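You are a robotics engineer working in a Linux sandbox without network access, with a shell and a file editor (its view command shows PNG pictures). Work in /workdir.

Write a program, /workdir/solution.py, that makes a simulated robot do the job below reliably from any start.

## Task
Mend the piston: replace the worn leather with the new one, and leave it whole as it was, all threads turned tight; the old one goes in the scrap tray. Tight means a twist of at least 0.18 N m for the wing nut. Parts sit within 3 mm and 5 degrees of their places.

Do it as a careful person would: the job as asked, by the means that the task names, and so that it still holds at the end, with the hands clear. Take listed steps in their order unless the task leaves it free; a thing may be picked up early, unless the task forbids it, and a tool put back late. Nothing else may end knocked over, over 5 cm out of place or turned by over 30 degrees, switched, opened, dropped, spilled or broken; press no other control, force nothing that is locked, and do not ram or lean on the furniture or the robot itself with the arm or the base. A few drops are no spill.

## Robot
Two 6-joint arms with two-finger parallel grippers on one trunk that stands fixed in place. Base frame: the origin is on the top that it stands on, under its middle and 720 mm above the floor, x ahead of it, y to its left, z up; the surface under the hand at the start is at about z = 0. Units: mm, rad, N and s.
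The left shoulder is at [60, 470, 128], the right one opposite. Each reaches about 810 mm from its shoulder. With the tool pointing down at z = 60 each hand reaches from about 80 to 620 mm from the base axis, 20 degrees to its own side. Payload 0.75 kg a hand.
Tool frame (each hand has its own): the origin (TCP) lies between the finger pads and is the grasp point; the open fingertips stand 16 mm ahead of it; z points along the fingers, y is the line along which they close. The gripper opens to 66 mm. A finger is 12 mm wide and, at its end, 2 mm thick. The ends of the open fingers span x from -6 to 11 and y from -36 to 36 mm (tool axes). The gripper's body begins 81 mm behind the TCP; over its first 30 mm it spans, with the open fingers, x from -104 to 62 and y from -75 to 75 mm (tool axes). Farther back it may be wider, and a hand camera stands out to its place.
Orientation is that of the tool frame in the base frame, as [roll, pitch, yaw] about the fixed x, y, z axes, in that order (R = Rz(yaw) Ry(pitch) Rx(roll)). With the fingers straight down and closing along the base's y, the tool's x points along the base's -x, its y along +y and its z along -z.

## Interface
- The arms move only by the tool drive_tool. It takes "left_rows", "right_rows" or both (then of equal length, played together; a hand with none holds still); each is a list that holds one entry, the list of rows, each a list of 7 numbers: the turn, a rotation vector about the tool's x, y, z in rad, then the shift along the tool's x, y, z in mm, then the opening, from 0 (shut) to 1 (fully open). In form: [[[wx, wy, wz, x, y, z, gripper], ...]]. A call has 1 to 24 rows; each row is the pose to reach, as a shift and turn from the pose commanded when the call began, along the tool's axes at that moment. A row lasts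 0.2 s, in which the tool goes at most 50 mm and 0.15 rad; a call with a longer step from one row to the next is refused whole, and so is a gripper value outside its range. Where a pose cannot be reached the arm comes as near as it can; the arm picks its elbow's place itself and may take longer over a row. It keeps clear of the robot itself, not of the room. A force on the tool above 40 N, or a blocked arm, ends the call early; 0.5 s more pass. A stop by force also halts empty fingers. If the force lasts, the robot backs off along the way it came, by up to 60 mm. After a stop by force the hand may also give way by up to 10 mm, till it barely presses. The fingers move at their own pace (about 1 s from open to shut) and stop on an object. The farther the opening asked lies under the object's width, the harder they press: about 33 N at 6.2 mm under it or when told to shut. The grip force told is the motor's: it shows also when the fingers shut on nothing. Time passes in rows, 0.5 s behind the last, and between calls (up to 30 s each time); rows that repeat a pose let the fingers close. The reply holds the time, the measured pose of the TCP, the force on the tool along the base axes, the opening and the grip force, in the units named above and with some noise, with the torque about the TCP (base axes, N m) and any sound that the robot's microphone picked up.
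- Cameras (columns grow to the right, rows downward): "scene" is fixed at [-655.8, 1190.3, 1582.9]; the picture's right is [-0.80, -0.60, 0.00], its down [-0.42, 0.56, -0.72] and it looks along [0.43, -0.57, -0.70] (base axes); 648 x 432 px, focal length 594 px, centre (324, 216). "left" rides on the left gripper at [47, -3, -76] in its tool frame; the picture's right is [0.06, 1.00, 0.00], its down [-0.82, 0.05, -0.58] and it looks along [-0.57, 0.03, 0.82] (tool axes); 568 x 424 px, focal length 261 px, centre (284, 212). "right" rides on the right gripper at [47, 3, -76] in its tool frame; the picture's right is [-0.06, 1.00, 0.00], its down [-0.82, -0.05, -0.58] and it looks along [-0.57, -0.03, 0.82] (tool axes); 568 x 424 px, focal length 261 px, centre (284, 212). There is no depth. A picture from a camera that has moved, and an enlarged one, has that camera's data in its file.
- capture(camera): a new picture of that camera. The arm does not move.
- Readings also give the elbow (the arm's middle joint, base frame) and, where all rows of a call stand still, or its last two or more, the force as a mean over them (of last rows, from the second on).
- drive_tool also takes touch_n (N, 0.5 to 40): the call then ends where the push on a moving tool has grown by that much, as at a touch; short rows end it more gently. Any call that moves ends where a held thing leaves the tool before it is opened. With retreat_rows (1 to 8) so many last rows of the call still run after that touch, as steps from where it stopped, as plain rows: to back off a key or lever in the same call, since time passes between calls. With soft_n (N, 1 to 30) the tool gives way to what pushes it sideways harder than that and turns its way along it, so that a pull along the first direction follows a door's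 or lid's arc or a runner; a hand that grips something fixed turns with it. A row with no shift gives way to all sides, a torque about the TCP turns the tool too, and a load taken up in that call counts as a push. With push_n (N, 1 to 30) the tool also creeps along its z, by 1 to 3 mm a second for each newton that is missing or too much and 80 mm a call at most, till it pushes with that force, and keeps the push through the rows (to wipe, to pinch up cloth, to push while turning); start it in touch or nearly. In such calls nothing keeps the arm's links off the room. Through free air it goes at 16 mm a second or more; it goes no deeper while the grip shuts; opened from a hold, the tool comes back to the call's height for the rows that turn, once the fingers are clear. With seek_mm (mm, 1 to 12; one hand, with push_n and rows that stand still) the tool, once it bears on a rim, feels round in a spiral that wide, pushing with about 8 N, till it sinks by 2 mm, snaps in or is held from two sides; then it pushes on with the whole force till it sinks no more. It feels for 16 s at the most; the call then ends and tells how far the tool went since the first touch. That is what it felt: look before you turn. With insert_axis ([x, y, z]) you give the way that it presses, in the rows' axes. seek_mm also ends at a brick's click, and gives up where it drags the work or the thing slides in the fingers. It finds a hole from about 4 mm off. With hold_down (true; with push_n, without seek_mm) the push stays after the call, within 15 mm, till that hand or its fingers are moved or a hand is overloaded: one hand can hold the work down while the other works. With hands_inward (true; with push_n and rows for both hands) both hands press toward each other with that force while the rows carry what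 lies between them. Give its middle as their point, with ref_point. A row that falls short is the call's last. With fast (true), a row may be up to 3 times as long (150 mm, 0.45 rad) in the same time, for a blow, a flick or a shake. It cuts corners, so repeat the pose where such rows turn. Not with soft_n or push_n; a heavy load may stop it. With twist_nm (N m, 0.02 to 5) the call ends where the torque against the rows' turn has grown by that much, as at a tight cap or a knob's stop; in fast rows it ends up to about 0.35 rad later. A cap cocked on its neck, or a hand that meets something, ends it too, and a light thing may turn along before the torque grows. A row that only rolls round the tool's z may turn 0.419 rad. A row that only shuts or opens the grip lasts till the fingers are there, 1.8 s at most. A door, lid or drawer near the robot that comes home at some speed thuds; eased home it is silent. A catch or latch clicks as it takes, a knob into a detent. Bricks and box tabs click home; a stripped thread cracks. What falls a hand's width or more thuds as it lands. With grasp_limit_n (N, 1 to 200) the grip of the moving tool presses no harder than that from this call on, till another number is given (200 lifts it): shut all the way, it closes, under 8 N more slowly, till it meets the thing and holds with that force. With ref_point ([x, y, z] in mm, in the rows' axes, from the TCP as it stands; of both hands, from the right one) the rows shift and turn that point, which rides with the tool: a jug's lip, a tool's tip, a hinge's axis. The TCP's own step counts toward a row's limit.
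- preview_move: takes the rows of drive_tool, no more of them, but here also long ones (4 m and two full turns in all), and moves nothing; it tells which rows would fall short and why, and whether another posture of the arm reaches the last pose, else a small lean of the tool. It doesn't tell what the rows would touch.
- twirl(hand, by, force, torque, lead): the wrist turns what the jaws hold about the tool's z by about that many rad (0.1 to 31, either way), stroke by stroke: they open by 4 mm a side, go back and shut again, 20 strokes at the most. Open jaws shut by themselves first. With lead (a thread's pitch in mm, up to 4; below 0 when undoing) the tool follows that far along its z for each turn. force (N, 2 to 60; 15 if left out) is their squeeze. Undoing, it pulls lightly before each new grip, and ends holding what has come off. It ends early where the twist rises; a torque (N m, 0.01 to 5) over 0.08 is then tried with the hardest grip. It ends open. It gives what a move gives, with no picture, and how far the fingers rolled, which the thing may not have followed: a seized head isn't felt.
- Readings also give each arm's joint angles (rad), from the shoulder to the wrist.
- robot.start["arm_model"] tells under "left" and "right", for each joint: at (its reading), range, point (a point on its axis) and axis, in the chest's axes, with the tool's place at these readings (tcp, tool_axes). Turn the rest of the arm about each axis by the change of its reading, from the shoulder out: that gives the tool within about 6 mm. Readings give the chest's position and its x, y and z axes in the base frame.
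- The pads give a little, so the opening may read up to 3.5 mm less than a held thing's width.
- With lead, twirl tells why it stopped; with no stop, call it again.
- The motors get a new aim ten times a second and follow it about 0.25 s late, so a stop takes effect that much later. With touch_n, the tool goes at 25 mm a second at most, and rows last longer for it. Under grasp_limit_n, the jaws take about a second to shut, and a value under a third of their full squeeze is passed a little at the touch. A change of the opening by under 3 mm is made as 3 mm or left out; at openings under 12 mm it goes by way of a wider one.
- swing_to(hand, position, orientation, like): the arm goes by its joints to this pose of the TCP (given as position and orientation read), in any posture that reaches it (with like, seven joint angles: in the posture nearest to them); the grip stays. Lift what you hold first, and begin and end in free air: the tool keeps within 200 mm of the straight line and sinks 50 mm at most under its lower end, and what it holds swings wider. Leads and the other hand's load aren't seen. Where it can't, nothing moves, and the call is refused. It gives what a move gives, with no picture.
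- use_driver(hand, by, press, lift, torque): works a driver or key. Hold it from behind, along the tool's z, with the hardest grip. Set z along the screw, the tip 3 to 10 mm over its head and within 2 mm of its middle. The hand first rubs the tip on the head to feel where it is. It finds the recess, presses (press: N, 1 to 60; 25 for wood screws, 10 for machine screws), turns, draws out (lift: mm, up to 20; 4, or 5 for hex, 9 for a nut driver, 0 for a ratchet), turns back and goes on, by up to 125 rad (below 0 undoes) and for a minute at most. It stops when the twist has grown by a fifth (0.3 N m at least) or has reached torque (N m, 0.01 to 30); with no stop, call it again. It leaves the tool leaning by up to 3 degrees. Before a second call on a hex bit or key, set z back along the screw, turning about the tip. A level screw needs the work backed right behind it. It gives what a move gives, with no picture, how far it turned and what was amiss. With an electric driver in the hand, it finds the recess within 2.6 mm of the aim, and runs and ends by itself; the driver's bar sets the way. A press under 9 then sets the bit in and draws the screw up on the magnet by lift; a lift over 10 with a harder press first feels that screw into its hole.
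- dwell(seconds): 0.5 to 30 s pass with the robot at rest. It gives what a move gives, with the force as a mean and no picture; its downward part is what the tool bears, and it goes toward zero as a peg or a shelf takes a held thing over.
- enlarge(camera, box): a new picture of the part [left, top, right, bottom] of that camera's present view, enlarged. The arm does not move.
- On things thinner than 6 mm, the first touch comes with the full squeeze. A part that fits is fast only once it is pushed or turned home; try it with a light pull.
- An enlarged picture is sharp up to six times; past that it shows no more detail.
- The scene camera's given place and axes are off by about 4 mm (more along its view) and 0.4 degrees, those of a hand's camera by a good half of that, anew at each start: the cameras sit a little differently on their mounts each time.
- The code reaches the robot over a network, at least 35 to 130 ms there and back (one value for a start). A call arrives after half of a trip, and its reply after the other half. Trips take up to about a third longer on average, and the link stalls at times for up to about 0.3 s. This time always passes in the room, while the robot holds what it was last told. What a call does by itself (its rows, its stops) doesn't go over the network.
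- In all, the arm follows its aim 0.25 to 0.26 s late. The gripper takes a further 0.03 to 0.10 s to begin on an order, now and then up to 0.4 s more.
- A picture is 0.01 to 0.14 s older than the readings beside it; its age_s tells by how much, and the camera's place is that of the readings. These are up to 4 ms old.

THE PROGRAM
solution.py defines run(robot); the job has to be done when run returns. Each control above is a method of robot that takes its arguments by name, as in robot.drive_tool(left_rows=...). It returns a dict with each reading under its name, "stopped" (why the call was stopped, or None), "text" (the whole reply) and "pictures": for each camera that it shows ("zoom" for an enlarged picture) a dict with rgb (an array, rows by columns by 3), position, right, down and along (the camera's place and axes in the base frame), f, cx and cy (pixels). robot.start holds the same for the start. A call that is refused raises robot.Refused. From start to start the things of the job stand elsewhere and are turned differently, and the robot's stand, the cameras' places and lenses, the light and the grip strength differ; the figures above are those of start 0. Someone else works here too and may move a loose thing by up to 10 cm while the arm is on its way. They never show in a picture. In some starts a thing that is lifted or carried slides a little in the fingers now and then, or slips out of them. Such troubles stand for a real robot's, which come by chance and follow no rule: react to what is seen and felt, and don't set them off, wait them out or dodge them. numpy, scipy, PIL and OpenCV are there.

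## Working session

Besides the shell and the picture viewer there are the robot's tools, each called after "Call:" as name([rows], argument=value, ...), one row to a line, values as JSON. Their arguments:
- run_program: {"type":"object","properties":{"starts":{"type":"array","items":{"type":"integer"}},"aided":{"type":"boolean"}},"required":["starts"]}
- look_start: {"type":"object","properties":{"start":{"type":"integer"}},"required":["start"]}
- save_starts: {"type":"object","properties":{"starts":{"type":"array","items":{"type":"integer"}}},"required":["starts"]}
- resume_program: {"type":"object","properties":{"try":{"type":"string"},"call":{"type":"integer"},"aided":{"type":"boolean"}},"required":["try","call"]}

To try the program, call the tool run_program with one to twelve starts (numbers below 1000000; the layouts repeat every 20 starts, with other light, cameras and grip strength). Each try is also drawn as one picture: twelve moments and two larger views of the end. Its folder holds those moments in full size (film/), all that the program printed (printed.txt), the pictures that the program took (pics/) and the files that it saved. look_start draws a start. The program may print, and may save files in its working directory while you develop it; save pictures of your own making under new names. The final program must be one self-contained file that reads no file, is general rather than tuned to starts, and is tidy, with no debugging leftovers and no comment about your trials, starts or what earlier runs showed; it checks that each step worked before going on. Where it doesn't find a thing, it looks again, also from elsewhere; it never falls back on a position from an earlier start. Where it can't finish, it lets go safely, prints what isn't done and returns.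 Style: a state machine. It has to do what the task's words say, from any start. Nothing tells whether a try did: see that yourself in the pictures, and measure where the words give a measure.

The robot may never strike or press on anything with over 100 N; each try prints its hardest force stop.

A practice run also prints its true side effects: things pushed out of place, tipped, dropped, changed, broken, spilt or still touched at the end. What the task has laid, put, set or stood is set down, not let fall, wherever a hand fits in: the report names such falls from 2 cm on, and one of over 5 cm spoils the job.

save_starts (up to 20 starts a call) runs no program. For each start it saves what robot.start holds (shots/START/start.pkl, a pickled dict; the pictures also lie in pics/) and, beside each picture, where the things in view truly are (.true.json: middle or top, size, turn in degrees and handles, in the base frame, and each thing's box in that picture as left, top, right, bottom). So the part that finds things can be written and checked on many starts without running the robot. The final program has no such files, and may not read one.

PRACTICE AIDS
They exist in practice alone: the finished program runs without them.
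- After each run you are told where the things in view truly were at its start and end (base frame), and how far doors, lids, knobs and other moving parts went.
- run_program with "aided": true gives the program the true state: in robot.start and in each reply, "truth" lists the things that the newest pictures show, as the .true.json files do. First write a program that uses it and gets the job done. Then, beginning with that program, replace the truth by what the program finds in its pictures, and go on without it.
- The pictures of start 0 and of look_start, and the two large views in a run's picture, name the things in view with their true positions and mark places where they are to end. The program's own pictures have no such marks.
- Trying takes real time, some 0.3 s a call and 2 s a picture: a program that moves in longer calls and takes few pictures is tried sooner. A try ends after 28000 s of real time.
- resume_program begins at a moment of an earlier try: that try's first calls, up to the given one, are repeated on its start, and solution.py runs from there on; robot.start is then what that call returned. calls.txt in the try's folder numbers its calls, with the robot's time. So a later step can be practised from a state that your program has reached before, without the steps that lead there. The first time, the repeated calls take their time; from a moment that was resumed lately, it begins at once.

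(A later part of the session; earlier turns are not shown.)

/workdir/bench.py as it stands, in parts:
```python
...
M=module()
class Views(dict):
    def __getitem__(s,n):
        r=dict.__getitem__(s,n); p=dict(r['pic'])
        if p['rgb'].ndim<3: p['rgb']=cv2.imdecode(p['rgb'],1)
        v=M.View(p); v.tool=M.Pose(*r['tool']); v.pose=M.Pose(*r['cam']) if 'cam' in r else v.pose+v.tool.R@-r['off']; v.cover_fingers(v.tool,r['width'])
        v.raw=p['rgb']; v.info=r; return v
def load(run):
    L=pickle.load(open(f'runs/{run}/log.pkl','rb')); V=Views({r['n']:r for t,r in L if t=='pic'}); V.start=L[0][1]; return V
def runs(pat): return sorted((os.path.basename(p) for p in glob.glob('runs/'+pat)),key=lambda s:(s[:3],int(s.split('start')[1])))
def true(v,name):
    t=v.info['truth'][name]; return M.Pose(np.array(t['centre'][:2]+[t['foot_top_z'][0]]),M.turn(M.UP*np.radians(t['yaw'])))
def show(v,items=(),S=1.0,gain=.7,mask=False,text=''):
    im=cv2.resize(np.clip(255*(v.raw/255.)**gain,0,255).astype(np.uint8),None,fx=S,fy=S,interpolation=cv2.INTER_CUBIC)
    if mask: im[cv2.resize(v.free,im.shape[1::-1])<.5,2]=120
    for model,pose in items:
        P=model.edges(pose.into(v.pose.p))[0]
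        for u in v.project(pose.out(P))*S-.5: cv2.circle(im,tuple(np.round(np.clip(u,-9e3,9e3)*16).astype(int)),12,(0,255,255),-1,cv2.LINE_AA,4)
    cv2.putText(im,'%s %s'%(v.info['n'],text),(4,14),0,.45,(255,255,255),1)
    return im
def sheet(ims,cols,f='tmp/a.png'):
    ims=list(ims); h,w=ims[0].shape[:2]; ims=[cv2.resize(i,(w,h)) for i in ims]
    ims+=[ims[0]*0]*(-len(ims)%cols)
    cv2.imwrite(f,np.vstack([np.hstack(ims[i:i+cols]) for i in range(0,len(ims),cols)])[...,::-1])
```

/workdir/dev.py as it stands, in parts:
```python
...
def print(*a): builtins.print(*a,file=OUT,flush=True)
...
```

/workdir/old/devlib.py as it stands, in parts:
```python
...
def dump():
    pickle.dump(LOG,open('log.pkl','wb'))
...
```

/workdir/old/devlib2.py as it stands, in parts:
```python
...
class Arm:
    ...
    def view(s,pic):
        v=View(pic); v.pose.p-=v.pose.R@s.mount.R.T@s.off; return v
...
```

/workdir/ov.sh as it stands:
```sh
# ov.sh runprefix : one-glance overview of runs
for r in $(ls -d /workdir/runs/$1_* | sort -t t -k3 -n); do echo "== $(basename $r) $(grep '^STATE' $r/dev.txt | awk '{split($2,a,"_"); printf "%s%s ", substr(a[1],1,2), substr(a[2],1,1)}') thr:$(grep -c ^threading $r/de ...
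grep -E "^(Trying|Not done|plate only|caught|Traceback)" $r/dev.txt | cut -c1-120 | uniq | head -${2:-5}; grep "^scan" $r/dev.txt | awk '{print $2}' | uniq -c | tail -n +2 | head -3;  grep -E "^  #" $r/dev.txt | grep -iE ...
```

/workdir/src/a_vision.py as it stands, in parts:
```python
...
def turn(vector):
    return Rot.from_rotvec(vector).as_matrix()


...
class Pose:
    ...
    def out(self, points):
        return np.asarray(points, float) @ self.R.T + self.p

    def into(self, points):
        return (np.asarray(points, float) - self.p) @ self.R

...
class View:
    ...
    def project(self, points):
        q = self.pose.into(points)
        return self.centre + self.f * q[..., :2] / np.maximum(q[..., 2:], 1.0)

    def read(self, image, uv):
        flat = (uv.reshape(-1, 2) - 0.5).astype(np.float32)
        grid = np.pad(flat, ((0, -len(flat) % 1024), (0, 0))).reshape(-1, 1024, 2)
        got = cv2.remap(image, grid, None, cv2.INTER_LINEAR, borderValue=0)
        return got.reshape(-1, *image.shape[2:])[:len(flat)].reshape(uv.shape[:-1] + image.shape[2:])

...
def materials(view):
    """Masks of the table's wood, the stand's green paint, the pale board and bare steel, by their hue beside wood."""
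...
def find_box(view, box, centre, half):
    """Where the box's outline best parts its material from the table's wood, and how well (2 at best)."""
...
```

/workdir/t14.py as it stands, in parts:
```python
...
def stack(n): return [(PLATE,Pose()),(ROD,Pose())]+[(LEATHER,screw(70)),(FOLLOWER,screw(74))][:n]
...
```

Call:
run_program(starts=[32,34,35,36,37,38,39,22,40,41,43,44], aided=true)

```text
start 32: the program ran to its end; ended at 883 s after 651 calls; force stops 0; side effects: none; picture: runs/024_start32/film.png
truly, at the start (base frame, mm): clamped piston rod middle [242.0, -36.0, 59.0], turned -113.0 degrees; new leather middle [227.0, -190.0, 17.0], turned -73.0 degrees; brass follower middle [242.0, -36.0, 89.0], turned -113.0 degrees; wing nut middle [242.0, -36.0, 115.0], turned -113.0 degrees; worn leather middle [242.0, -36.0, 79.0], turned -113.0 degrees; plunger scrap top [196.0, 160.0, 4.0], turned -86.0 degrees; piston leaflet middle [468.0, -51.0, 133.0], turned -88.0 degrees; spares board middle [218.0, -225.0, 15.0], turned -90.0 degrees; scrap tray middle [196.0, 160.0, 14.0], turned -86.0 degrees
truly, at the end (base frame, mm): clamped piston rod middle [242.0, -36.0, 59.0], turned -113.0 degrees; new leather middle [242.0, -36.0, 79.0], turned -76.0 degrees; brass follower middle [242.0, -35.0, 89.0], turned -115.0 degrees; wing nut middle [242.0, -36.0, 115.0], turned 164.0 degrees; worn leather middle [203.0, 160.0, 13.0], turned -109.0 degrees; plunger scrap top [196.0, 160.0, 4.0], turned -86.0 degrees; spares board middle [218.0, -225.0, 15.0], turned -90.0 degrees; scrap tray middle [196.0, 160.0, 14.0], turned -86.0 degrees; piston leaflet middle [468.0, -51.0, 133.0], turned -88.0 degrees; white collecting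 cup middle [515.0, 445.0, 25.0], turned -90.0 degrees
truly, parts that move: mailer right inner wall turns from 90 (shut) to 0 (open) degrees: 0 at the start, 0 to 0 on the way, 0 at the end; mailer right outer wall turns from 90 (shut) to 0 (open) degrees: 0 at the start, 0 to 0 on the way, 0 at the end; mailer left inner wall turns from 90 (shut) to 0 (open) degrees: 0 at the start, 0 to 0 on the way, 0 at the end

start 34: the program ran to its end; ended at 996 s after 720 calls; force stops 0; side effects: none; picture: runs/024_start34/film.png
truly, at the start (base frame, mm): clamped piston rod middle [203.0, -38.0, 59.0], turned -110.0 degrees; new leather middle [184.0, -182.0, 17.0], turned -137.0 degrees; brass follower middle [203.0, -39.0, 89.0], turned -110.0 degrees; wing nut middle [203.0, -38.0, 115.0], turned -110.0 degrees; worn leather middle [203.0, -39.0, 79.0], turned -110.0 degrees; plunger scrap top [195.0, 127.0, 4.0], turned -89.0 degrees; piston leaflet middle [425.0, -5.0, 133.0], turned -89.0 degrees; scrap tray middle [195.0, 127.0, 14.0], turned -89.0 degrees; spares board middle [184.0, -227.0, 15.0], turned -88.0 degrees
truly, at the end (base frame, mm): clamped piston rod middle [203.0, -38.0, 59.0], turned -110.0 degrees; new leather middle [203.0, -38.0, 79.0], turned -137.0 degrees; brass follower middle [202.0, -38.0, 89.0], turned -112.0 degrees; wing nut middle [203.0, -38.0, 115.0], turned -179.0 degrees; worn leather middle [201.0, 129.0, 13.0], turned -106.0 degrees; plunger scrap top [195.0, 127.0, 4.0], turned -89.0 degrees; spares board middle [184.0, -227.0, 15.0], turned -88.0 degrees; scrap tray middle [195.0, 127.0, 14.0], turned -89.0 degrees; piston leaflet middle [425.0, -5.0, 133.0], turned -89.0 degrees

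start 35: the program ran to its end; ended at 902 s after 699 calls; force stops 0; side effects: none; picture: runs/024_start35/film.png
truly, at the start (base frame, mm): clamped piston rod middle [191.0, -27.0, 59.0], turned -92.0 degrees; new leather middle [124.0, -180.0, 17.0], turned 168.0 degrees; brass follower middle [191.0, -27.0, 89.0], turned -92.0 degrees; wing nut middle [191.0, -27.0, 115.0], turned -92.0 degrees; worn leather middle [191.0, -27.0, 79.0], turned -92.0 degrees; plunger scrap top [125.0, 140.0, 4.0], turned -96.0 degrees; piston leaflet middle [371.0, -47.0, 133.0], turned -91.0 degrees; spares board middle [105.0, -208.0, 15.0], turned -88.0 degrees; scrap tray middle [125.0, 140.0, 14.0], turned -96.0 degrees; white collecting cup middle [415.0, 445.0, 25.0], turned -90.0 degrees
truly, at the end (base frame, mm): clamped piston rod middle [191.0, -27.0, 59.0], turned -92.0 degrees; new leather middle [191.0, -26.0, 79.0], turned 166.0 degrees; brass follower middle [191.0, -26.0, 89.0], turned -71.0 degrees; wing nut middle [191.0, -27.0, 115.0], turned 84.0 degrees; worn leather middle [109.0, 152.0, 13.0], turned -97.0 degrees; plunger scrap top [125.0, 140.0, 4.0], turned -96.0 degrees; spares board middle [105.0, -208.0, 15.0], turned -88.0 degrees; scrap tray middle [125.0, 140.0, 14.0], turned -96.0 degrees; piston leaflet middle [371.0, -47.0, 133.0], turned -91.0 degrees; white collecting cup middle [415.0, 445.0, 25.0], turned -90.0 degrees

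start 36: the program ran to its end; ended at 862 s after 663 calls; force stops 0; side effects: none; picture: runs/024_start36/film.png
truly, at the start (base frame, mm): clamped piston rod middle [218.0, -48.0, 59.0], turned -97.0 degrees; new leather middle [306.0, -217.0, 17.0], turned 22.0 degrees; brass follower middle [218.0, -48.0, 89.0], turned -97.0 degrees; wing nut middle [218.0, -48.0, 115.0], turned -97.0 degrees; worn leather middle [218.0, -48.0, 79.0], turned -97.0 degrees; plunger scrap top [240.0, 196.0, 4.0], turned -94.0 degrees; spares board middle [291.0, -224.0, 15.0], turned -92.0 degrees; scrap tray middle [240.0, 196.0, 14.0], turned -94.0 degrees; piston leaflet middle [536.0, 1.0, 133.0], turned -88.0 degrees
truly, at the end (base frame, mm): clamped piston rod middle [218.0, -47.0, 59.0], turned -97.0 degrees; new leather middle [218.0, -47.0, 79.0], turned 14.0 degrees; brass follower middle [218.0, -48.0, 89.0], turned -101.0 degrees; wing nut middle [218.0, -47.0, 115.0], turned 162.0 degrees; worn leather middle [239.0, 193.0, 13.0], turned -80.0 degrees; plunger scrap top [240.0, 196.0, 4.0], turned -94.0 degrees; scrap tray middle [240.0, 196.0, 14.0], turned -94.0 degrees; spares board middle [291.0, -224.0, 15.0], turned -92.0 degrees
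truly, parts that move: mailer right inner wall turns from 90 (shut) to 0 (open) degrees: 0 at the start, 0 to 0 on the way, 0 at the end

start 37: the program ran to its end; ended at 825 s after 641 calls; force stops 0; side effects: none; picture: runs/024_start37/film.png
truly, at the start (base frame, mm): clamped piston rod middle [246.0, -20.0, 59.0], turned -69.0 degrees; new leather middle [219.0, -195.0, 17.0], turned -139.0 degrees; brass follower middle [246.0, -20.0, 89.0], turned -69.0 degrees; wing nut middle [246.0, -20.0, 115.0], turned -69.0 degrees; worn leather middle [246.0, -20.0, 79.0], turned -69.0 degrees; plunger scrap top [149.0, 180.0, 4.0], turned -73.0 degrees; piston leaflet middle [456.0, -33.0, 133.0], turned -89.0 degrees; spares board middle [170.0, -221.0, 15.0], turned -100.0 degrees; scrap tray middle [149.0, 180.0, 14.0], turned -73.0 degrees
truly, at the end (base frame, mm): clamped piston rod middle [246.0, -20.0, 59.0], turned -69.0 degrees; new leather middle [246.0, -19.0, 79.0], turned -135.0 degrees; brass follower middle [246.0, -19.0, 89.0], turned -66.0 degrees; wing nut middle [246.0, -20.0, 115.0], turned 130.0 degrees; worn leather middle [144.0, 179.0, 13.0], turned -76.0 degrees; plunger scrap top [149.0, 180.0, 4.0], turned -73.0 degrees; spares board middle [170.0, -221.0, 15.0], turned -100.0 degrees; scrap tray middle [149.0, 180.0, 14.0], turned -73.0 degrees; piston leaflet middle [456.0, -33.0, 133.0], turned -89.0 degrees; white collecting cup middle [515.0, 445.0, 25.0], turned -90.0 degrees
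truly, parts that move: mailer right inner wall turns from 90 (shut) to 0 (open) degrees: 0 at the start, 0 to 0 on the way, 0 at the end; mailer right outer wall turns from 90 (shut) to 0 (open) degrees: 0 at the start, 0 to 0 on the way, 0 at the end; mailer left outer wall turns from 90 (shut) to 0 (open) degrees: 0 at the start, 0 to 0 on the way, 0 at the end; mailer left inner wall turns from 90 (shut) to 0 (open) degrees: 0 at the start, 0 to 0 on the way, 0 at the end; mailer back wall turns from 90 (shut) to 0 (open) degrees: -0 at the start, -0 to -0 on the way, -0 at the end

start 38: the program ran to its end; ended at 841 s after 637 calls; force stops 0; side effects: none; picture: runs/024_start38/film.png
truly, at the start (base frame, mm): clamped piston rod middle [188.0, -34.0, 59.0], turned -72.0 degrees; new leather middle [270.0, -186.0, 17.0], turned 91.0 degrees; brass follower middle [188.0, -34.0, 89.0], turned -72.0 degrees; wing nut middle [188.0, -34.0, 115.0], turned -72.0 degrees; worn leather middle [188.0, -34.0, 79.0], turned -72.0 degrees; plunger scrap top [262.0, 158.0, 4.0], turned -127.0 degrees; scrap tray middle [262.0, 158.0, 14.0], turned -127.0 degrees; spares board middle [284.0, -219.0, 15.0], turned -93.0 degrees; piston leaflet middle [554.0, 3.0, 133.0], turned -86.0 degrees
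truly, at the end (base frame, mm): clamped piston rod middle [188.0, -34.0, 59.0], turned -72.0 degrees; new leather middle [189.0, -34.0, 79.0], turned 94.0 degrees; brass follower middle [189.0, -34.0, 89.0], turned -70.0 degrees; wing nut middle [188.0, -34.0, 115.0], turned 153.0 degrees; worn leather middle [258.0, 155.0, 13.0], turned -54.0 degrees; plunger scrap top [262.0, 158.0, 4.0], turned -127.0 degrees; spares board middle [284.0, -219.0, 15.0], turned -93.0 degrees; scrap tray middle [262.0, 158.0, 14.0], turned -127.0 degrees
truly, parts that move: mailer right inner wall turns from 90 (shut) to 0 (open) degrees: 0 at the start, 0 to 0 on the way, 0 at the end

start 39: the program ran to its end; ended at 878 s after 655 calls; force stops 0; side effects: none; picture: runs/024_start39/film.png
truly, at the start (base frame, mm): clamped piston rod middle [279.0, -37.0, 59.0], turned -90.0 degrees; new leather middle [184.0, -184.0, 17.0], turned 26.0 degrees; brass follower middle [279.0, -37.0, 89.0], turned -90.0 degrees; wing nut middle [279.0, -37.0, 115.0], turned -90.0 degrees; worn leather middle [279.0, -37.0, 79.0], turned -90.0 degrees; plunger scrap top [162.0, 184.0, 4.0], turned -75.0 degrees; piston leaflet middle [454.0, -18.0, 133.0], turned -91.0 degrees; spares board middle [179.0, -224.0, 15.0], turned -99.0 degrees; scrap tray middle [162.0, 184.0, 14.0], turned -75.0 degrees
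truly, at the end (base frame, mm): clamped piston rod middle [279.0, -37.0, 59.0], turned -90.0 degrees; new leather middle [279.0, -36.0, 79.0], turned 25.0 degrees; brass follower middle [279.0, -36.0, 89.0], turned -91.0 degrees; wing nut middle [279.0, -37.0, 115.0], turned 122.0 degrees; worn leather middle [163.0, 187.0, 13.0], turned -94.0 degrees; plunger scrap top [162.0, 184.0, 4.0], turned -75.0 degrees; spares board middle [179.0, -224.0, 15.0], turned -99.0 degrees; scrap tray middle [162.0, 184.0, 14.0], turned -75.0 degrees; piston leaflet middle [454.0, -18.0, 133.0], turned -91.0 degrees
truly, parts that move: mailer right inner wall turns from 90 (shut) to 0 (open) degrees: 0 at the start, 0 to 0 on the way, 0 at the end

start 22: the program ran to its end; ended at 871 s after 667 calls; force stops 0; side effects: none; picture: runs/024_start22/film.png
truly, at the start (base frame, mm): clamped piston rod middle [247.0, -23.0, 59.0], turned -99.0 degrees; new leather middle [294.0, -185.0, 17.0], turned -105.0 degrees; brass follower middle [247.0, -23.0, 89.0], turned -99.0 degrees; wing nut middle [247.0, -23.0, 115.0], turned -99.0 degrees; worn leather middle [247.0, -23.0, 79.0], turned -99.0 degrees; plunger scrap top [198.0, 179.0, 4.0], turned -92.0 degrees; piston leaflet middle [490.0, -58.0, 133.0], turned -91.0 degrees; spares board middle [253.0, -215.0, 15.0], turned -86.0 degrees; scrap tray middle [198.0, 179.0, 14.0], turned -92.0 degrees
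truly, at the end (base frame, mm): clamped piston rod middle [247.0, -22.0, 59.0], turned -99.0 degrees; new leather middle [247.0, -22.0, 79.0], turned -110.0 degrees; brass follower middle [246.0, -22.0, 89.0], turned -117.0 degrees; wing nut middle [247.0, -22.0, 115.0], turned 95.0 degrees; worn leather middle [201.0, 175.0, 13.0], turned -95.0 degrees; plunger scrap top [198.0, 179.0, 4.0], turned -92.0 degrees; scrap tray middle [198.0, 179.0, 14.0], turned -92.0 degrees; spares board middle [253.0, -215.0, 15.0], turned -86.0 degrees; piston leaflet middle [490.0, -58.0, 133.0], turned -91.0 degrees
truly, parts that move: mailer right inner wall turns from 90 (shut) to 0 (open) degrees: 0 at the start, 0 to 0 on the way, 0 at the end; mailer right outer wall turns from 90 (shut) to 0 (open) degrees: 0 at the start, 0 to 0 on the way, 0 at the end

start 40: the program ran to its end; ended at 1010 s after 789 calls; force stops 0; side effects: none; picture: runs/024_start40/film.png
truly, at the start (base frame, mm): clamped piston rod middle [274.0, -16.0, 59.0], turned -143.0 degrees; new leather middle [290.0, -202.0, 17.0], turned 136.0 degrees; brass follower middle [274.0, -16.0, 89.0], turned -143.0 degrees; wing nut middle [274.0, -16.0, 115.0], turned -143.0 degrees; worn leather middle [274.0, -16.0, 79.0], turned -143.0 degrees; plunger scrap top [262.0, 168.0, 4.0], turned -96.0 degrees; scrap tray middle [262.0, 168.0, 14.0], turned -96.0 degrees; piston leaflet middle [533.0, 4.0, 133.0], turned -96.0 degrees; spares board middle [255.0, -243.0, 15.0], turned -70.0 degrees
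truly, at the end (base frame, mm): clamped piston rod middle [274.0, -16.0, 59.0], turned -143.0 degrees; new leather middle [274.0, -15.0, 79.0], turned 136.0 degrees; brass follower middle [273.0, -15.0, 89.0], turned -157.0 degrees; wing nut middle [274.0, -16.0, 115.0], turned 176.0 degrees; worn leather middle [266.0, 165.0, 13.0], turned -132.0 degrees; plunger scrap top [262.0, 168.0, 4.0], turned -96.0 degrees; spares board middle [255.0, -243.0, 15.0], turned -70.0 degrees; scrap tray middle [262.0, 168.0, 14.0], turned -96.0 degrees

start 41: the program ran to its end; ended at 861 s after 637 calls; force stops 0; side effects: none; picture: runs/024_start41/film.png
truly, at the start (base frame, mm): clamped piston rod middle [225.0, -10.0, 59.0], turned -100.0 degrees; new leather middle [275.0, -207.0, 17.0], turned -74.0 degrees; brass follower middle [225.0, -10.0, 89.0], turned -100.0 degrees; wing nut middle [225.0, -10.0, 115.0], turned -100.0 degrees; worn leather middle [225.0, -10.0, 79.0], turned -100.0 degrees; plunger scrap top [254.0, 171.0, 4.0], turned -108.0 degrees; spares board middle [289.0, -213.0, 15.0], turned -101.0 degrees; scrap tray middle [254.0, 171.0, 14.0], turned -108.0 degrees; piston leaflet middle [533.0, -7.0, 133.0], turned -88.0 degrees
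truly, at the end (base frame, mm): clamped piston rod middle [225.0, -10.0, 59.0], turned -100.0 degrees; new leather middle [225.0, -9.0, 79.0], turned -74.0 degrees; brass follower middle [225.0, -9.0, 89.0], turned -111.0 degrees; wing nut middle [225.0, -10.0, 115.0], turned 140.0 degrees; worn leather middle [251.0, 167.0, 13.0], turned -87.0 degrees; plunger scrap top [254.0, 171.0, 4.0], turned -108.0 degrees; scrap tray middle [254.0, 171.0, 14.0], turned -108.0 degrees; spares board middle [289.0, -213.0, 15.0], turned -101.0 degrees

start 43: the program ran to its end; ended at 829 s after 639 calls; force stops 0; side effects: none; picture: runs/024_start43/film.png
truly, at the start (base frame, mm): clamped piston rod middle [188.0, -29.0, 59.0], turned -61.0 degrees; new leather middle [298.0, -184.0, 17.0], turned 82.0 degrees; brass follower middle [188.0, -29.0, 89.0], turned -61.0 degrees; wing nut middle [188.0, -29.0, 115.0], turned -61.0 degrees; worn leather middle [188.0, -29.0, 79.0], turned -61.0 degrees; plunger scrap top [245.0, 169.0, 4.0], turned -75.0 degrees; spares board middle [301.0, -228.0, 15.0], turned -84.0 degrees; scrap tray middle [245.0, 169.0, 14.0], turned -75.0 degrees; piston leaflet middle [557.0, -22.0, 133.0], turned -93.0 degrees
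truly, at the end (base frame, mm): clamped piston rod middle [188.0, -28.0, 59.0], turned -61.0 degrees; new leather middle [189.0, -28.0, 79.0], turned 74.0 degrees; brass follower middle [188.0, -28.0, 89.0], turned -70.0 degrees; wing nut middle [188.0, -28.0, 115.0], turned 131.0 degrees; worn leather middle [243.0, 170.0, 13.0], turned -46.0 degrees; plunger scrap top [245.0, 169.0, 4.0], turned -75.0 degrees; scrap tray middle [245.0, 169.0, 14.0], turned -75.0 degrees; spares board middle [301.0, -228.0, 15.0], turned -84.0 degrees
truly, parts that move: mailer right inner wall turns from 90 (shut) to 0 (open) degrees: 0 at the start, 0 to 0 on the way, 0 at the end; mailer right outer wall turns from 90 (shut) to 0 (open) degrees: 0 at the start, 0 to 0 on the way, 0 at the end

start 44: the program ran to its end; ended at 847 s after 624 calls; force stops 0; side effects: none; picture: runs/024_start44/film.png
truly, at the start (base frame, mm): clamped piston rod middle [190.0, -49.0, 59.0], turned -89.0 degrees; new leather middle [268.0, -197.0, 17.0], turned 78.0 degrees; brass follower middle [190.0, -49.0, 89.0], turned -89.0 degrees; wing nut middle [190.0, -49.0, 115.0], turned -89.0 degrees; worn leather middle [190.0, -49.0, 79.0], turned -89.0 degrees; plunger scrap top [284.0, 132.0, 4.0], turned -68.0 degrees; scrap tray middle [284.0, 132.0, 14.0], turned -68.0 degrees; piston leaflet middle [512.0, -32.0, 133.0], turned -90.0 degrees; spares board middle [288.0, -223.0, 15.0], turned -89.0 degrees
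truly, at the end (base frame, mm): clamped piston rod middle [190.0, -49.0, 59.0], turned -89.0 degrees; new leather middle [190.0, -48.0, 79.0], turned 76.0 degrees; brass follower middle [189.0, -48.0, 89.0], turned -90.0 degrees; wing nut middle [190.0, -49.0, 115.0], turned 133.0 degrees; worn leather middle [284.0, 128.0, 13.0], turned -71.0 degrees; plunger scrap top [284.0, 132.0, 4.0], turned -68.0 degrees; spares board middle [288.0, -223.0, 15.0], turned -89.0 degrees; scrap tray middle [284.0, 132.0, 14.0], turned -68.0 degrees
```

```bash
cd /workdir && sh ov.sh 024
```

```text
== 024_start22 SU UN PAN PAF SCL SCL FIL FIL FIF FIF FIN FIN SCD TI IN  thr:4 tw:0.61 1
== 024_start32 SU UN PAN PAF SCL SCL FIL FIL FIF FIF FIN FIN FIN SCD TI IN  thr:4 tw:0.49 1
Trying to set the wing nut on the rod: the wing nut has moved.
      1 wing
== 024_start34 SU UN PAN PAF SCL SCL FIL FIL FIF FIF FIN FIN FIN SCD TI TI TI TI TI TI  thr:3 tw: 0
Trying to set the wing nut on the rod: the wing nut has moved.
Trying to tighten the wing nut: the piston is not in sight.
Not done: tighten the wing nut; check the result
      1 wing
== 024_start35 SU UN PAN PAF SCL SCL FIL FIL FIF FIF FIN FIN SCD TI IN SCL SCL IN  thr:3 tw:0.57 1
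caught 93.94 | true [191.0, -26.0, 111.0] y-71.0 t0
      1 follower
== 024_start36 SU UN PAN PAF SCL SCL FIL FIL FIF FIF FIN FIN SCD TI IN  thr:3 tw:0.47 1
== 024_start37 SU UN PAN PAF SCL SCL FIL FIL FIF FIF FIN FIN SCD TI IN  thr:3 tw:0.43 1
== 024_start38 SU UN PAN PAF SCL SCL FIL FIL FIF FIF FIN FIN SCD TI IN  thr:3 tw:0.64 1
== 024_start39 SU UN PAN PAF SCL SCL FIL FIL FIF FIF FIN FIN SCD TI IN  thr:3 tw:0.44 1
== 024_start40 SU UN PAN PAF SCL SCL FIL FIL FIF FIF FIN FIN SCD TI TI TI TI TI TI  thr:4 tw: 0
Trying to tighten the wing nut: the piston is not in sight.
Not done: tighten the wing nut; check the result
== 024_start41 SU UN PAN PAF SCL SCL FIL FIL FIF FIF FIN FIN SCD TI IN  thr:3 tw:0.92 1
== 024_start43 SU UN PAN PAF SCL SCL FIL FIL FIF FIF FIN FIN SCD TI IN  thr:4 tw:0.61 1
== 024_start44 SU UN PAN PAF SCL SCL FIL FIL FIF FIF FIN FIN SCD TI IN  thr:3 tw:0.58 1
```

```bash
cd /workdir && for r in 34 40; do echo "== $r"; grep -m1 -A26 "STATE TIGHTEN" runs/024_start$r/dev.txt | cut -c1-175; done; echo == 35;  grep -vE "^  #" runs/024_start35/dev.txt | grep -m1 -A22 "STATE INSPECT" | cut -c1-170; for r in 32 34; do echo "== $r"; grep -vE "^  #" runs/024_start$r/dev.txt | grep -m1 -B3 -A8 "has moved" | cut -c1-170; done
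```

```text
== 34
STATE TIGHTEN 
  #590 travel<visit_stand<see_nut r t 799.5 p [207.8 -33.  176.7] lead [ -1 -25  -3   2   3 -14] F [-0.8 -0.3 -3.7] Mz -0.02 q7 2.02 w 66.0 0.1
  #592 travel<visit_stand<see_nut r t 803.2 p [205.9 -38.9 157. ] lead [ 2 -7 -4 -1  2 -5] F [1.2 2.  2.4] Mz -0.02 q7 1.26 w 66.0 0.0
  #593 travel<visit_stand<see_nut r t 804.4 p [205.6 -37.5 150.8] lead [  3 -13   2  -3  -5  -5] F [0.7 2.1 2.3] Mz 0.0 q7 1.26 w 66.0 0.1
stand 1.01 0.92 [202.6  -37.4  118.19] [-0.04  0.  ] 
see wing nut 0.47 0.90 [202.86 -38.08 104.41] [0.26 0.11] tool [ 2.55 -0.45 45.75] | true [203.0, -38.0, 115.0] y-179.0 t0
  #598 travel<visit_stand<tighten r t 807.1 p [205.8 -36.8 161.7] lead [  0 -39  -4   0  -7  -7] F [ 0.  -0.4 -3.6] Mz 0.01 q7 1.26 w 66.0 0.1
  #600 travel<visit_stand<tighten r t 815.8 p [201.1 -38.3 150.3] lead [  3 -34  -7  -2   2  -5] F [2.  6.7 0.3] Mz -0.01 q7 -1.87 w 66.0 0.0
  #602 travel<visit_stand<tighten r t 817.8 p [200.7 -35.7 199.5] lead [  3 -31 -23  -3  12  -2] F [-0.6 -1.1 -2.5] Mz 0.02 q7 -1.88 w 66.0 0.0
  #604 travel<visit_stand<tighten r t 819.9 p [199.2 -37.2 235.9] lead [  1 -13 -24  -2  12  -6] F [-0.7 -3.8 -3.7] Mz 0.0 q7 -1.88 w 66.0 0.1
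  #606 travel<visit_stand<tighten r t 821.7 p [200.4 -35.6 260.1] lead [ -3  -6 -17   1  12  -5] F [-1.8 -5.9 -4.2] Mz 0.0 q7 -1.88 w 66.0 0.1
  #608 travel<visit_stand<tighten r t 823.8 p [201.  -37.4 290.3] lead [ -2   1 -25   3  14  -6] F [-2.1 -8.  -5.1] Mz -0.01 q7 -1.88 w 66.0 0.0
  #610 travel<visit_stand<tighten r t 825.8 p [200.8 -36.7 319.4] lead [  2  11 -44   1  23  -3] F [-1.8 -7.6 -6. ] Mz 0.01 q7 -1.89 w 66.0 0.0
Trying to tighten the wing nut: the piston is not in sight.
STATE TIGHTEN 
  #613 travel<visit_stand<see_nut r t 835.0 p [204.4 -43.1 165. ] lead [  3 -30   5  -3  -6   4] F [1.3 2.9 1. ] Mz 0.04 q7 1.25 w 66.0 0.0
  #614 travel<visit_stand<see_nut r t 836.2 p [204.3 -38.7 147.2] lead [  1  -5  -5  -1  -3 -11] F [-0.7 -1.1  1.5] Mz -0.04 q7 1.27 w 66.0 0.0
stand 1.04 0.91 [202.34 -37.35 118.13] [-0.03 -0.03] 
see wing nut 0.55 0.92 [202.62 -38.03 104.21] [0.41 0.02] tool [ 1.07  0.79 42.48] | true [203.0, -38.0, 115.0] y-179.0 t0
  #619 travel<visit_stand<tighten r t 839.0 p [204.5 -37.5 159.5] lead [  1 -41  -8  -2   0  -4] F [-0.7 -0.8 -2.8] Mz -0.02 q7 1.27 w 66.0 0.1
  #621 travel<visit_stand<tighten r t 847.7 p [200.7 -38.4 153.4] lead [  2 -34   1   0  -5  -4] F [1.7 6.6 1. ] Mz -0.04 q7 -1.87 w 66.0 0.0
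  #623 travel<visit_stand<tighten r t 849.8 p [200.2 -36.4 200.2] lead [  2 -29 -24  -1  10   0] F [ 0.3 -0.6 -2.6] Mz -0.02 q7 -1.88 w 66.0 0.0
  #625 travel<visit_stand<tighten r t 851.6 p [198.7 -38.1 231. ] lead [  0   1 -24   1   7  -4] F [-1.4 -6.7 -3.5] Mz 0.02 q7 -1.88 w 66.0 0.0
  #627 travel<visit_stand<tighten r t 853.5 p [199.1 -35.5 259.6] lead [-5 -7 -9  3  0 -9] F [-2.4 -6.7 -3.5] Mz 0.0 q7 -1.87 w 66.0 0.1
  #629 travel<visit_stand<tighten r t 855.5 p [201.9 -37.3 290. ] lead [ -1  -5 -12   2   2  -2] F [-2.2 -7.  -4.4] Mz -0.04 q7 -1.89 w 66.0 0.0
  #631 travel<visit_stand<tighten r t 857.6 p [201.1 -36.6 320.1] lead [  4  -3 -16  -3   6  -5] F [-2.6 -6.8 -5.1] Mz -0.04 q7 -1.89 w 66.0 0.2
Trying to tighten the wing nut: the piston is not in sight.
== 40
STATE TIGHTEN 
  #628 travel<visit_stand<see_nut r t 797.2 p [273.4 -11.2 174.5] lead [  0 -21 -12   1   8   0] F [-0.7 -0.7 -3.6] Mz -0.02 q7 2.15 w 66.0 0.0
  #630 travel<visit_stand<see_nut r t 801.4 p [276.3 -10.5 161.2] lead [ 0 -8 -2 -1 -1 -3] F [2.7 3.1 3. ] Mz -0.05 q7 1.15 w 66.0 0.0
  #631 travel<visit_stand<see_nut r t 802.7 p [275.2 -12.2 150.5] lead [  2 -43  -1  -3  -4  -5] F [4.5 8.4 2.3] Mz 0.0 q7 1.16 w 66.0 0.1
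stand 1.00 0.93 [273.22 -11.97 119.44] [ 0.   -0.11] 
see wing nut 0.57 0.94 [273.46 -12.41 105.18] [ 0.23 -0.2 ] tool [ 1.46  0.3  46.09] | true [274.0, -16.0, 115.0] y176.0 t0
  #636 travel<visit_stand<tighten r t 805.1 p [275.2 -12.  162.5] lead [  0 -36 -15   0   4  -5] F [-0.8 -3.5 -3.5] Mz -0.05 q7 1.16 w 66.0 0.1
  #638 travel<visit_stand<tighten r t 813.5 p [273.1 -10.  140. ] lead [  2 -38   4  -1  -4  -2] F [4.1 8.1 1.1] Mz -0.02 q7 -1.85 w 66.0 0.1
  #640 travel<visit_stand<tighten r t 815.6 p [272.3  -8.8 201.9] lead [  3 -40 -12  -1   2  -6] F [-1.2 -0.7 -3.2] Mz -0.01 q7 -1.86 w 66.0 0.1
  #642 travel<visit_stand<tighten r t 817.3 p [271.  -11.  229.6] lead [  0  -3 -21   1   9  -4] F [ -4.2 -10.3  -5.1] Mz -0.01 q7 -1.87 w 66.0 0.1
  #644 travel<visit_stand<tighten r t 819.2 p [271.3 -11.3 262.1] lead [  0   6 -35  -3  17  -7] F [-3.4 -8.2 -3.9] Mz 0.02 q7 -1.89 w 66.0 0.0
  #646 travel<visit_stand<tighten r t 820.9 p [271.9 -12.1 264.8] lead [0 0 0 0 0 0] F [-0.7 -4.  -1. ] Mz 0.02 q7 -1.86 w 66.0 0.0 right hand out of reach, approached as far 
  #648 travel<visit_stand<tighten r t 822.4 p [271.6 -11.9 267.8] lead [0 0 0 0 0 0] F [ 0.8 -1.6  0.3] Mz 0.03 q7 -1.86 w 66.0 0.1 right hand out of reach, approached as far 
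  #650 travel<visit_stand<tighten r t 824.2 p [271.9 -10.8 263. ] lead [0 0 0 0 0 0] F [-0.2  1.  -0.3] Mz -0.01 q7 -1.87 w 66.0 0.1 right hand out of reach, approached as far
Trying to tighten the wing nut: the piston is not in sight.
STATE TIGHTEN 
  #652 travel<visit_stand<see_nut r t 825.7 p [273.   -9.  253.3] lead [0 0 0 0 0 0] F [3.1 5.2 1.4] Mz 0.03 q7 -1.87 w 66.0 0.1 right hand out of reach, approached as far as 
  #655 travel<visit_stand<see_nut r t 834.8 p [276.5 -14.8 163.2] lead [  4 -33   2  -3  -2   6] F [2.6 5.1 1.2] Mz -0.02 q7 1.15 w 66.0 0.1
  #656 travel<visit_stand<see_nut r t 836.0 p [275.4 -11.5 149.5] lead [ 2 -9  3 -1 -3 -7] F [0.4 1.8 2.1] Mz -0.03 q7 1.17 w 66.0 0.0
stand 1.01 0.91 [272.8  -11.66 119.15] [ 0.03 -0.07] 
see wing nut 0.53 0.95 [272.92 -12.15 105.32] [ 0.08 -0.08] tool [ 1.97 -0.38 44.05] | true [274.0, -16.0, 115.0] y176.0 t0
  #661 travel<visit_stand<tighten r t 838.4 p [275.2 -10.9 160.6] lead [  0 -39 -15   0   5  -6] F [-1.2 -1.9 -3.3] Mz 0.02 q7 1.16 w 66.0 0.1
  #663 travel<visit_stand<tighten r t 846.9 p [272.3  -9.7 139. ] lead [  1 -38   2   0  -1  -7] F [4.2 7.5 2.2] Mz -0.05 q7 -1.86 w 66.0 0.0
  #665 travel<visit_stand<tighten r t 849.0 p [271.2 -10.  201.5] lead [  1 -33 -26   1   7  -3] F [-0.7 -2.3 -4.1] Mz -0.01 q7 -1.87 w 66.0 0.2
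  #667 travel<visit_stand<tighten r t 850.8 p [270.5 -11.2 232. ] lead [  0  -2 -20   3   6  -4] F [ -3.9 -10.6  -5.1] Mz 0.0 q7 -1.88 w 66.0 0.1
  #669 travel<visit_stand<tighten r t 852.6 p [270.5 -10.2 261.1] lead [  0  -6 -13  -3   2  -5] F [-3.7 -8.6 -4.8] Mz -0.02 q7 -1.89 w 66.0 0.0
  #671 travel<visit_stand<tighten r t 854.1 p [270.4 -11.3 266.5] lead [0 0 0 0 0 0] F [-1.9 -5.6 -2.7] Mz 0.02 q7 -1.88 w 66.0 0.1 right hand out of reach, approached as far 
== 35
STATE INSPECT 
stand 1.35 0.90 [192.57 -25.72 116.37] [-0.64  0.39] 
see wing nut 0.59 0.88 [191.97 -26.21 101.65] [-0.16 -0.13] tool [ 3.45 -0.45 44.01] | true [191.0, -27.0, 115.0] y84.0 t0
tray 1.59 [124. 146.   0.] 
see worn leather 0.29 0.29 [ 83.53 125.27   0.05] [ 0.02 -0.04] tool [ 41.63 -44.27 183.93] | true [125.0, 171.0, 13.0] y-94.0 t0
STATE SCRAP_LEATHER 
tray 1.54 [126. 146.   0.] 
see worn leather 0.29 0.28 [ 87.81 126.34   3.53] [-0.05  0.07] tool [ 38.56 -37.77 180.58] | true [125.0, 171.0, 13.0] y-94.0 t0
see worn leather 0.92 0.98 [127.13 178.18   2.5 ] [-0.09 -0.77] tool [32.26 -0.4  89.16] | true [125.0, 171.0, 13.0] y-94.0 t0
see worn leather 0.91 0.97 [127.92 178.09   2.48] [-0.27 -0.86] tool [18.53  2.07 53.37] | true [125.0, 171.0, 13.0] y-94.0 t0
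tray 1.15 [114. 162.   0.] 
STATE SCRAP_LEATHER 
tray 1.60 [124. 146.   0.] 
see worn leather 0.65 1.00 [108.92 159.89   2.8 ] [ 0.02 -0.29] tool [ 55.49  -5.94 178.02] | true [109.0, 152.0, 13.0] y-97.0 t0
STATE INSPECT 
stand 1.35 0.90 [191.8  -24.89 116.28] [0.05 0.03] 
stand 1.32 0.90 [191.84 -25.12 116.27] [-0.07  0.02] 
see wing nut 0.60 0.89 [191.65 -25.88 101.71] [-0.11 -0.1 ] tool [ 2.84  0.32 45.72] | true [191.0, -27.0, 115.0] y84.0 t0
tray 1.60 [124. 146.   0.] 
see worn leather 0.39 1.00 [109.18 159.74   2.49] [ 0.06 -0.21] tool [ 67.25 -11.14 174.01] | true [109.0, 152.0, 13.0] y-97.0 t0
The piston is mended.
real 1090 cpu 43
== 32
see wing nut 0.19 0.54 [245.21 -37.08 104.21] [ 0.26 -0.09] tool [ 1.93 -0.37 49.32] | true [198.0, -267.0, 19.0] y179.0 t0
see wing nut 0.47 0.82 [ 198.7  -269.14    8.72] [0.11 0.09] tool [ 3.25 -0.59 87.06] | true [198.0, -267.0, 19.0] y179.0 t0
see wing nut 0.15 0.12 [ 193.26 -276.58   16.08] [0.12 0.04] tool [ 8.51 -7.47 46.75] | true [274.0, -259.0, 19.0] y177.0 t0
Trying to set the wing nut on the rod: the wing nut has moved.
STATE FIT_NUT 
stand 1.42 0.93 [243.67 -36.11 120.72] [0.02 0.31] 
stand 1.44 0.95 [243.36 -35.87 120.73] [-0.11  0.06] 
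see wing nut 0.25 0.57 [241.81 -37.   111.56] [ 0.08 -0.04] tool [ 3.57 -0.06 36.93] | true [274.0, -259.0, 19.0] y177.0 t0
see wing nut 0.24 0.08 [ 182.87 -267.92   11.88] [-0.07 -0.02] tool [17.48  1.3  85.  ] | true [274.0, -259.0, 19.0] y177.0 t0
scan wing nut 0.53 0.59 0.82 [ 275.33 -256.32    6.75] | true [274.0, -259.0, 19.0] y177.0 t0
see wing nut 0.51 0.83 [ 274.61 -259.84    9.01] [0.1  0.07] tool [ 1.45 -1.43 81.13] | true [274.0, -259.0, 19.0] y177.0 t0
see wing nut 0.49 0.81 [ 274.64 -259.95    8.46] [0.27 0.03] tool [ 2.15  1.87 52.27] | true [274.0, -259.0, 19.0] y177.0 t0
== 34
see wing nut 0.23 0.59 [203.23 -39.75 106.9 ] [ 0.14 -0.28] tool [ 3.65 -3.02 43.51] | true [144.0, -273.0, 19.0] y180.0 t0
see wing nut 0.57 0.84 [ 143.85 -273.1     8.7 ] [ 0.32 -0.09] tool [ 3.4  -1.99 85.86] | true [144.0, -273.0, 19.0] y180.0 t0
see wing nut 0.10 0.13 [ 136.09 -279.11    4.82] [0.34 0.11] tool [10.67 -7.08 56.94] | true [198.0, -244.0, 19.0] y-178.0 t0
Trying to set the wing nut on the rod: the wing nut has moved.
STATE FIT_NUT 
stand 1.10 0.93 [202.78 -37.99 118.2 ] [ 0.06 -0.03] 
stand 1.07 0.92 [202.98 -38.23 118.45] [-0.08  0.04] 
see wing nut 0.24 0.60 [206.72 -38.37  97.29] [0.06 0.01] tool [-1.91 -0.01 51.47] | true [198.0, -244.0, 19.0] y-178.0 t0
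see wing nut 0.21 0.12 [ 134.68 -285.73   -3.67] [ 0.13 -0.02] tool [ 13.59 -14.39  96.77] | true [198.0, -244.0, 19.0] y-178.0 t0
scan wing nut 0.70 0.65 0.84 [ 198.51 -245.62    4.5 ] | true [198.0, -244.0, 19.0] y-178.0 t0
see wing nut 0.50 0.82 [ 198.59 -244.59    8.35] [0.17 0.  ] tool [ 2.19  3.02 80.68] | true [198.0, -244.0, 19.0] y-178.0 t0
see wing nut 0.56 0.85 [ 198.58 -244.46    8.24] [ 0.46 -0.15] tool [ 2.83  0.67 51.56] | true [198.0, -244.0, 19.0] y-178.0 t0
```

```bash
cd /workdir && cat > t30.py <<'E'
from bench import *
ims=[]
for run,ns in (('024_start34',(594,601,605)),('024_start40',(632,639,643))):
    V=load(run)
    for n in ns:
        v=V[n]; st=true(v,'clamped piston rod'); p,s=M.find_box(v,M.PLATE,st.p,110); m=M.materials(v)
        print(run,n,p.p,s)
        im=show(v,text='%.2f'%s); ims.append(im)
        c=np.stack([m['wood']*200+m['pale']*255,m['paint']*255+m['pale']*255,m['steel']*200+m['pale']*255],-1).clip(0,255).astype(np.uint8); ims.append(c)
sheet([cv2.resize(i,None,fx=.6,fy=.6) for i in ims],4)
E
python t30.py
```

```text
024_start34 594 [201. -38.   0.] 1.0130502
024_start34 601 [199. -38.   0.] 0.78793955
024_start34 605 [199. -36.   0.] 0.88519037
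024_start40 632 [272. -12.   0.] 0.9985076
024_start40 639 [270. -10.   0.] 0.6849081
024_start40 643 [270. -10.   0.] 0.87485516
```

View /workdir/tmp/a.png

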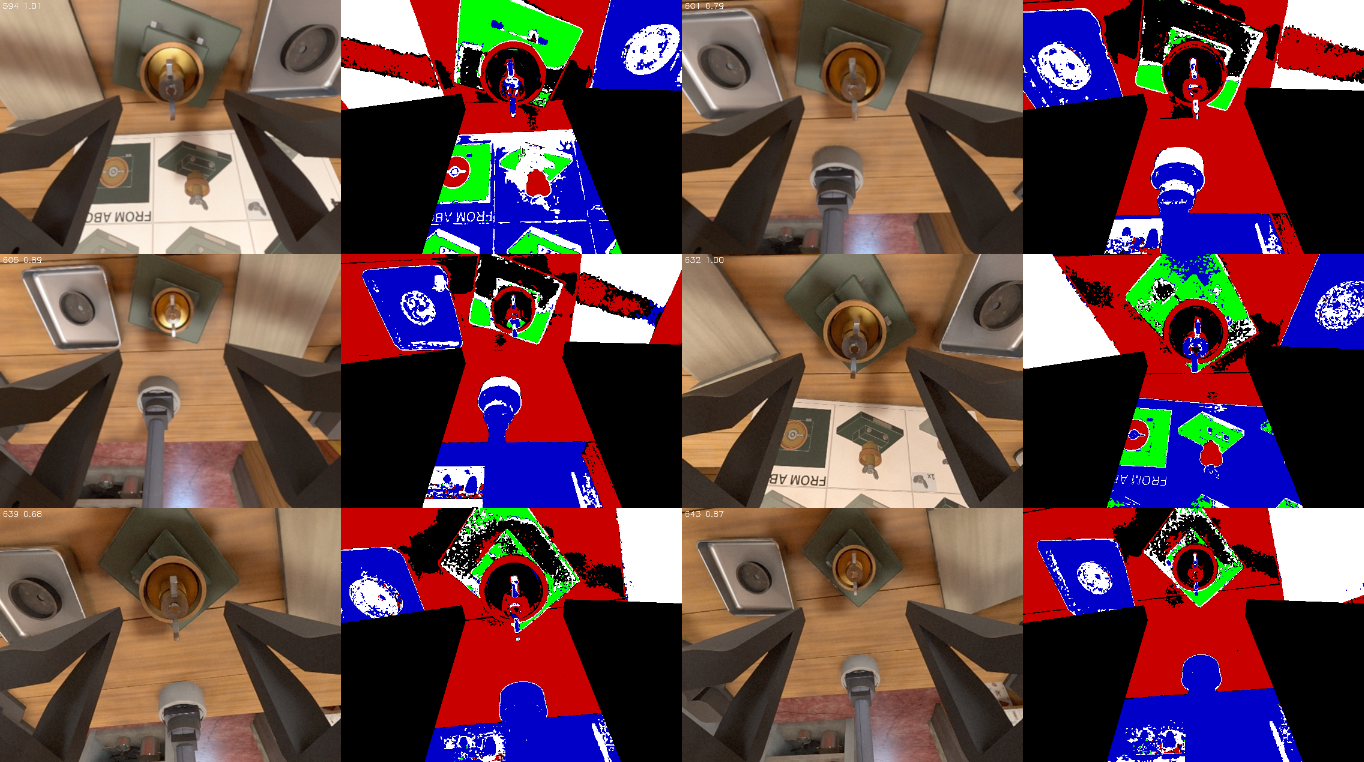

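```bash
cd /workdir && cat > t31.py <<'E'
from bench import *
import sys
rng=np.random.default_rng(0)
def feats(view):
    hue = np.log((view.rgb[..., :2] + 2) / (view.rgb[..., 1:] + 2))
    brown = (hue[..., 0] > 0.25) & (hue[..., 1] > 0.3) & (view.rgb[..., 0] > 60) & (view.free > 0)
    s = hue[brown]; keep=s[:, 0] >= np.median(s[:, 0]) - 0.05
    ref=np.median(s[keep],0); g=np.log(view.rgb[...,1]+2)
    return np.dstack([hue-ref,g-np.median(g[brown][keep])]).astype(np.float32),ref
D={k:[] for k in ('plate','wood','board','tray')}; R=[]
for run in runs('02[014]_*'):
    V=load(run); I=lambda n: dict.__getitem__(V,n)
    ns=[n for n in V if I(n)['who'].startswith(('look<see_stand','look<survey','look<free_spot','look<see_tray','look<check_stand'))]
    for n in ns[::2]:
        v=V[n]; T=v.info['truth']
        if 'check' in v.info['who']: continue
        F,ref=feats(v); R.append(ref)
        poses={}
        for key,name,box in (('plate','clamped piston rod',M.PLATE),('board','spares board',M.BOARD),('tray','scrap tray',M.TRAY)):
            if name in T: poses[key]=(M.Pose(T[name]['centre'][:2]+[0],M.turn(M.UP*np.radians(T[name]['yaw']))),box)
        for key,(pose,box) in poses.items():
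            u=rng.uniform(-1,1,(3000,2))*[box.a+25,box.b+25]; d=np.maximum(abs(u[:,0])-box.a,abs(u[:,1])-box.b)
            for k,sel,z in ((key,(d<-8)&(d>-20),box.top*.8),('wood',(d>12)&(d<25),0)):
                P=pose.out(np.c_[u[sel],np.full(sel.sum(),z)])
                if k=='wood':
                    for q,b in poses.values():
                        w=q.into(P); P=P[np.maximum(abs(w[:,0])-b.a,abs(w[:,1])-b.b)>12]
                P=P[:60]
                if not len(P): continue
                uv=v.project(P); ok=v.read(v.free,uv)>.99
                if ok.any(): D[k].append(v.read(F,uv[ok]))
pickle.dump((D,R),open('tmp/col.pkl','wb'))
E
time python t31.py; cat > t31b.py <<'E'
from bench import *
D,R=pickle.load(open('tmp/col.pkl','rb')); R=np.array(R); print(R.min(0),np.median(R,0),R.max(0))
ims=[]
for (a,b,lo,hi) in ((0,1,(-.9,-1),(.4,.5)),(0,2,(-.9,-2),(.4,1))):
  for k in D:
    x=np.concatenate(D[k]); H=np.histogram2d(x[:,b],x[:,a],bins=(150,130),range=((lo[1],hi[1]),(lo[0],hi[0])))[0]
    im=(np.log1p(H)/np.log1p(H.max())*255).astype(np.uint8)[::-1]; im=cv2.applyColorMap(cv2.resize(im,None,fx=2.5,fy=2.5,interpolation=0),cv2.COLORMAP_JET)[...,::-1].copy()
    for t in np.arange(-.8,.41,.2): c=int((t-lo[0])/(hi[0]-lo[0])*325); cv2.line(im,(c,0),(c,375),(120,120,120)); cv2.putText(im,'%.1f'%t,(c-12,370),0,.35,(255,255,255))
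    for t in np.arange(lo[1],hi[1],(hi[1]-lo[1])/6): c=375-int((t-lo[1])/(hi[1]-lo[1])*375); cv2.line(im,(0,c),(325,c),(120,120,120)); cv2.putText(im,'%.2f'%t,(0,c),0,.35,(255,255,255))
    cv2.putText(im,k,(100,14),0,.5,(255,255,255)); ims.append(im)
sheet(ims,4)
E
python t31b.py
```

```text
[0.39 0.5 ] [0.5  0.63] [0.57 0.76]
real	0m9.529s
user	0m8.981s
sys	0m0.589s
```

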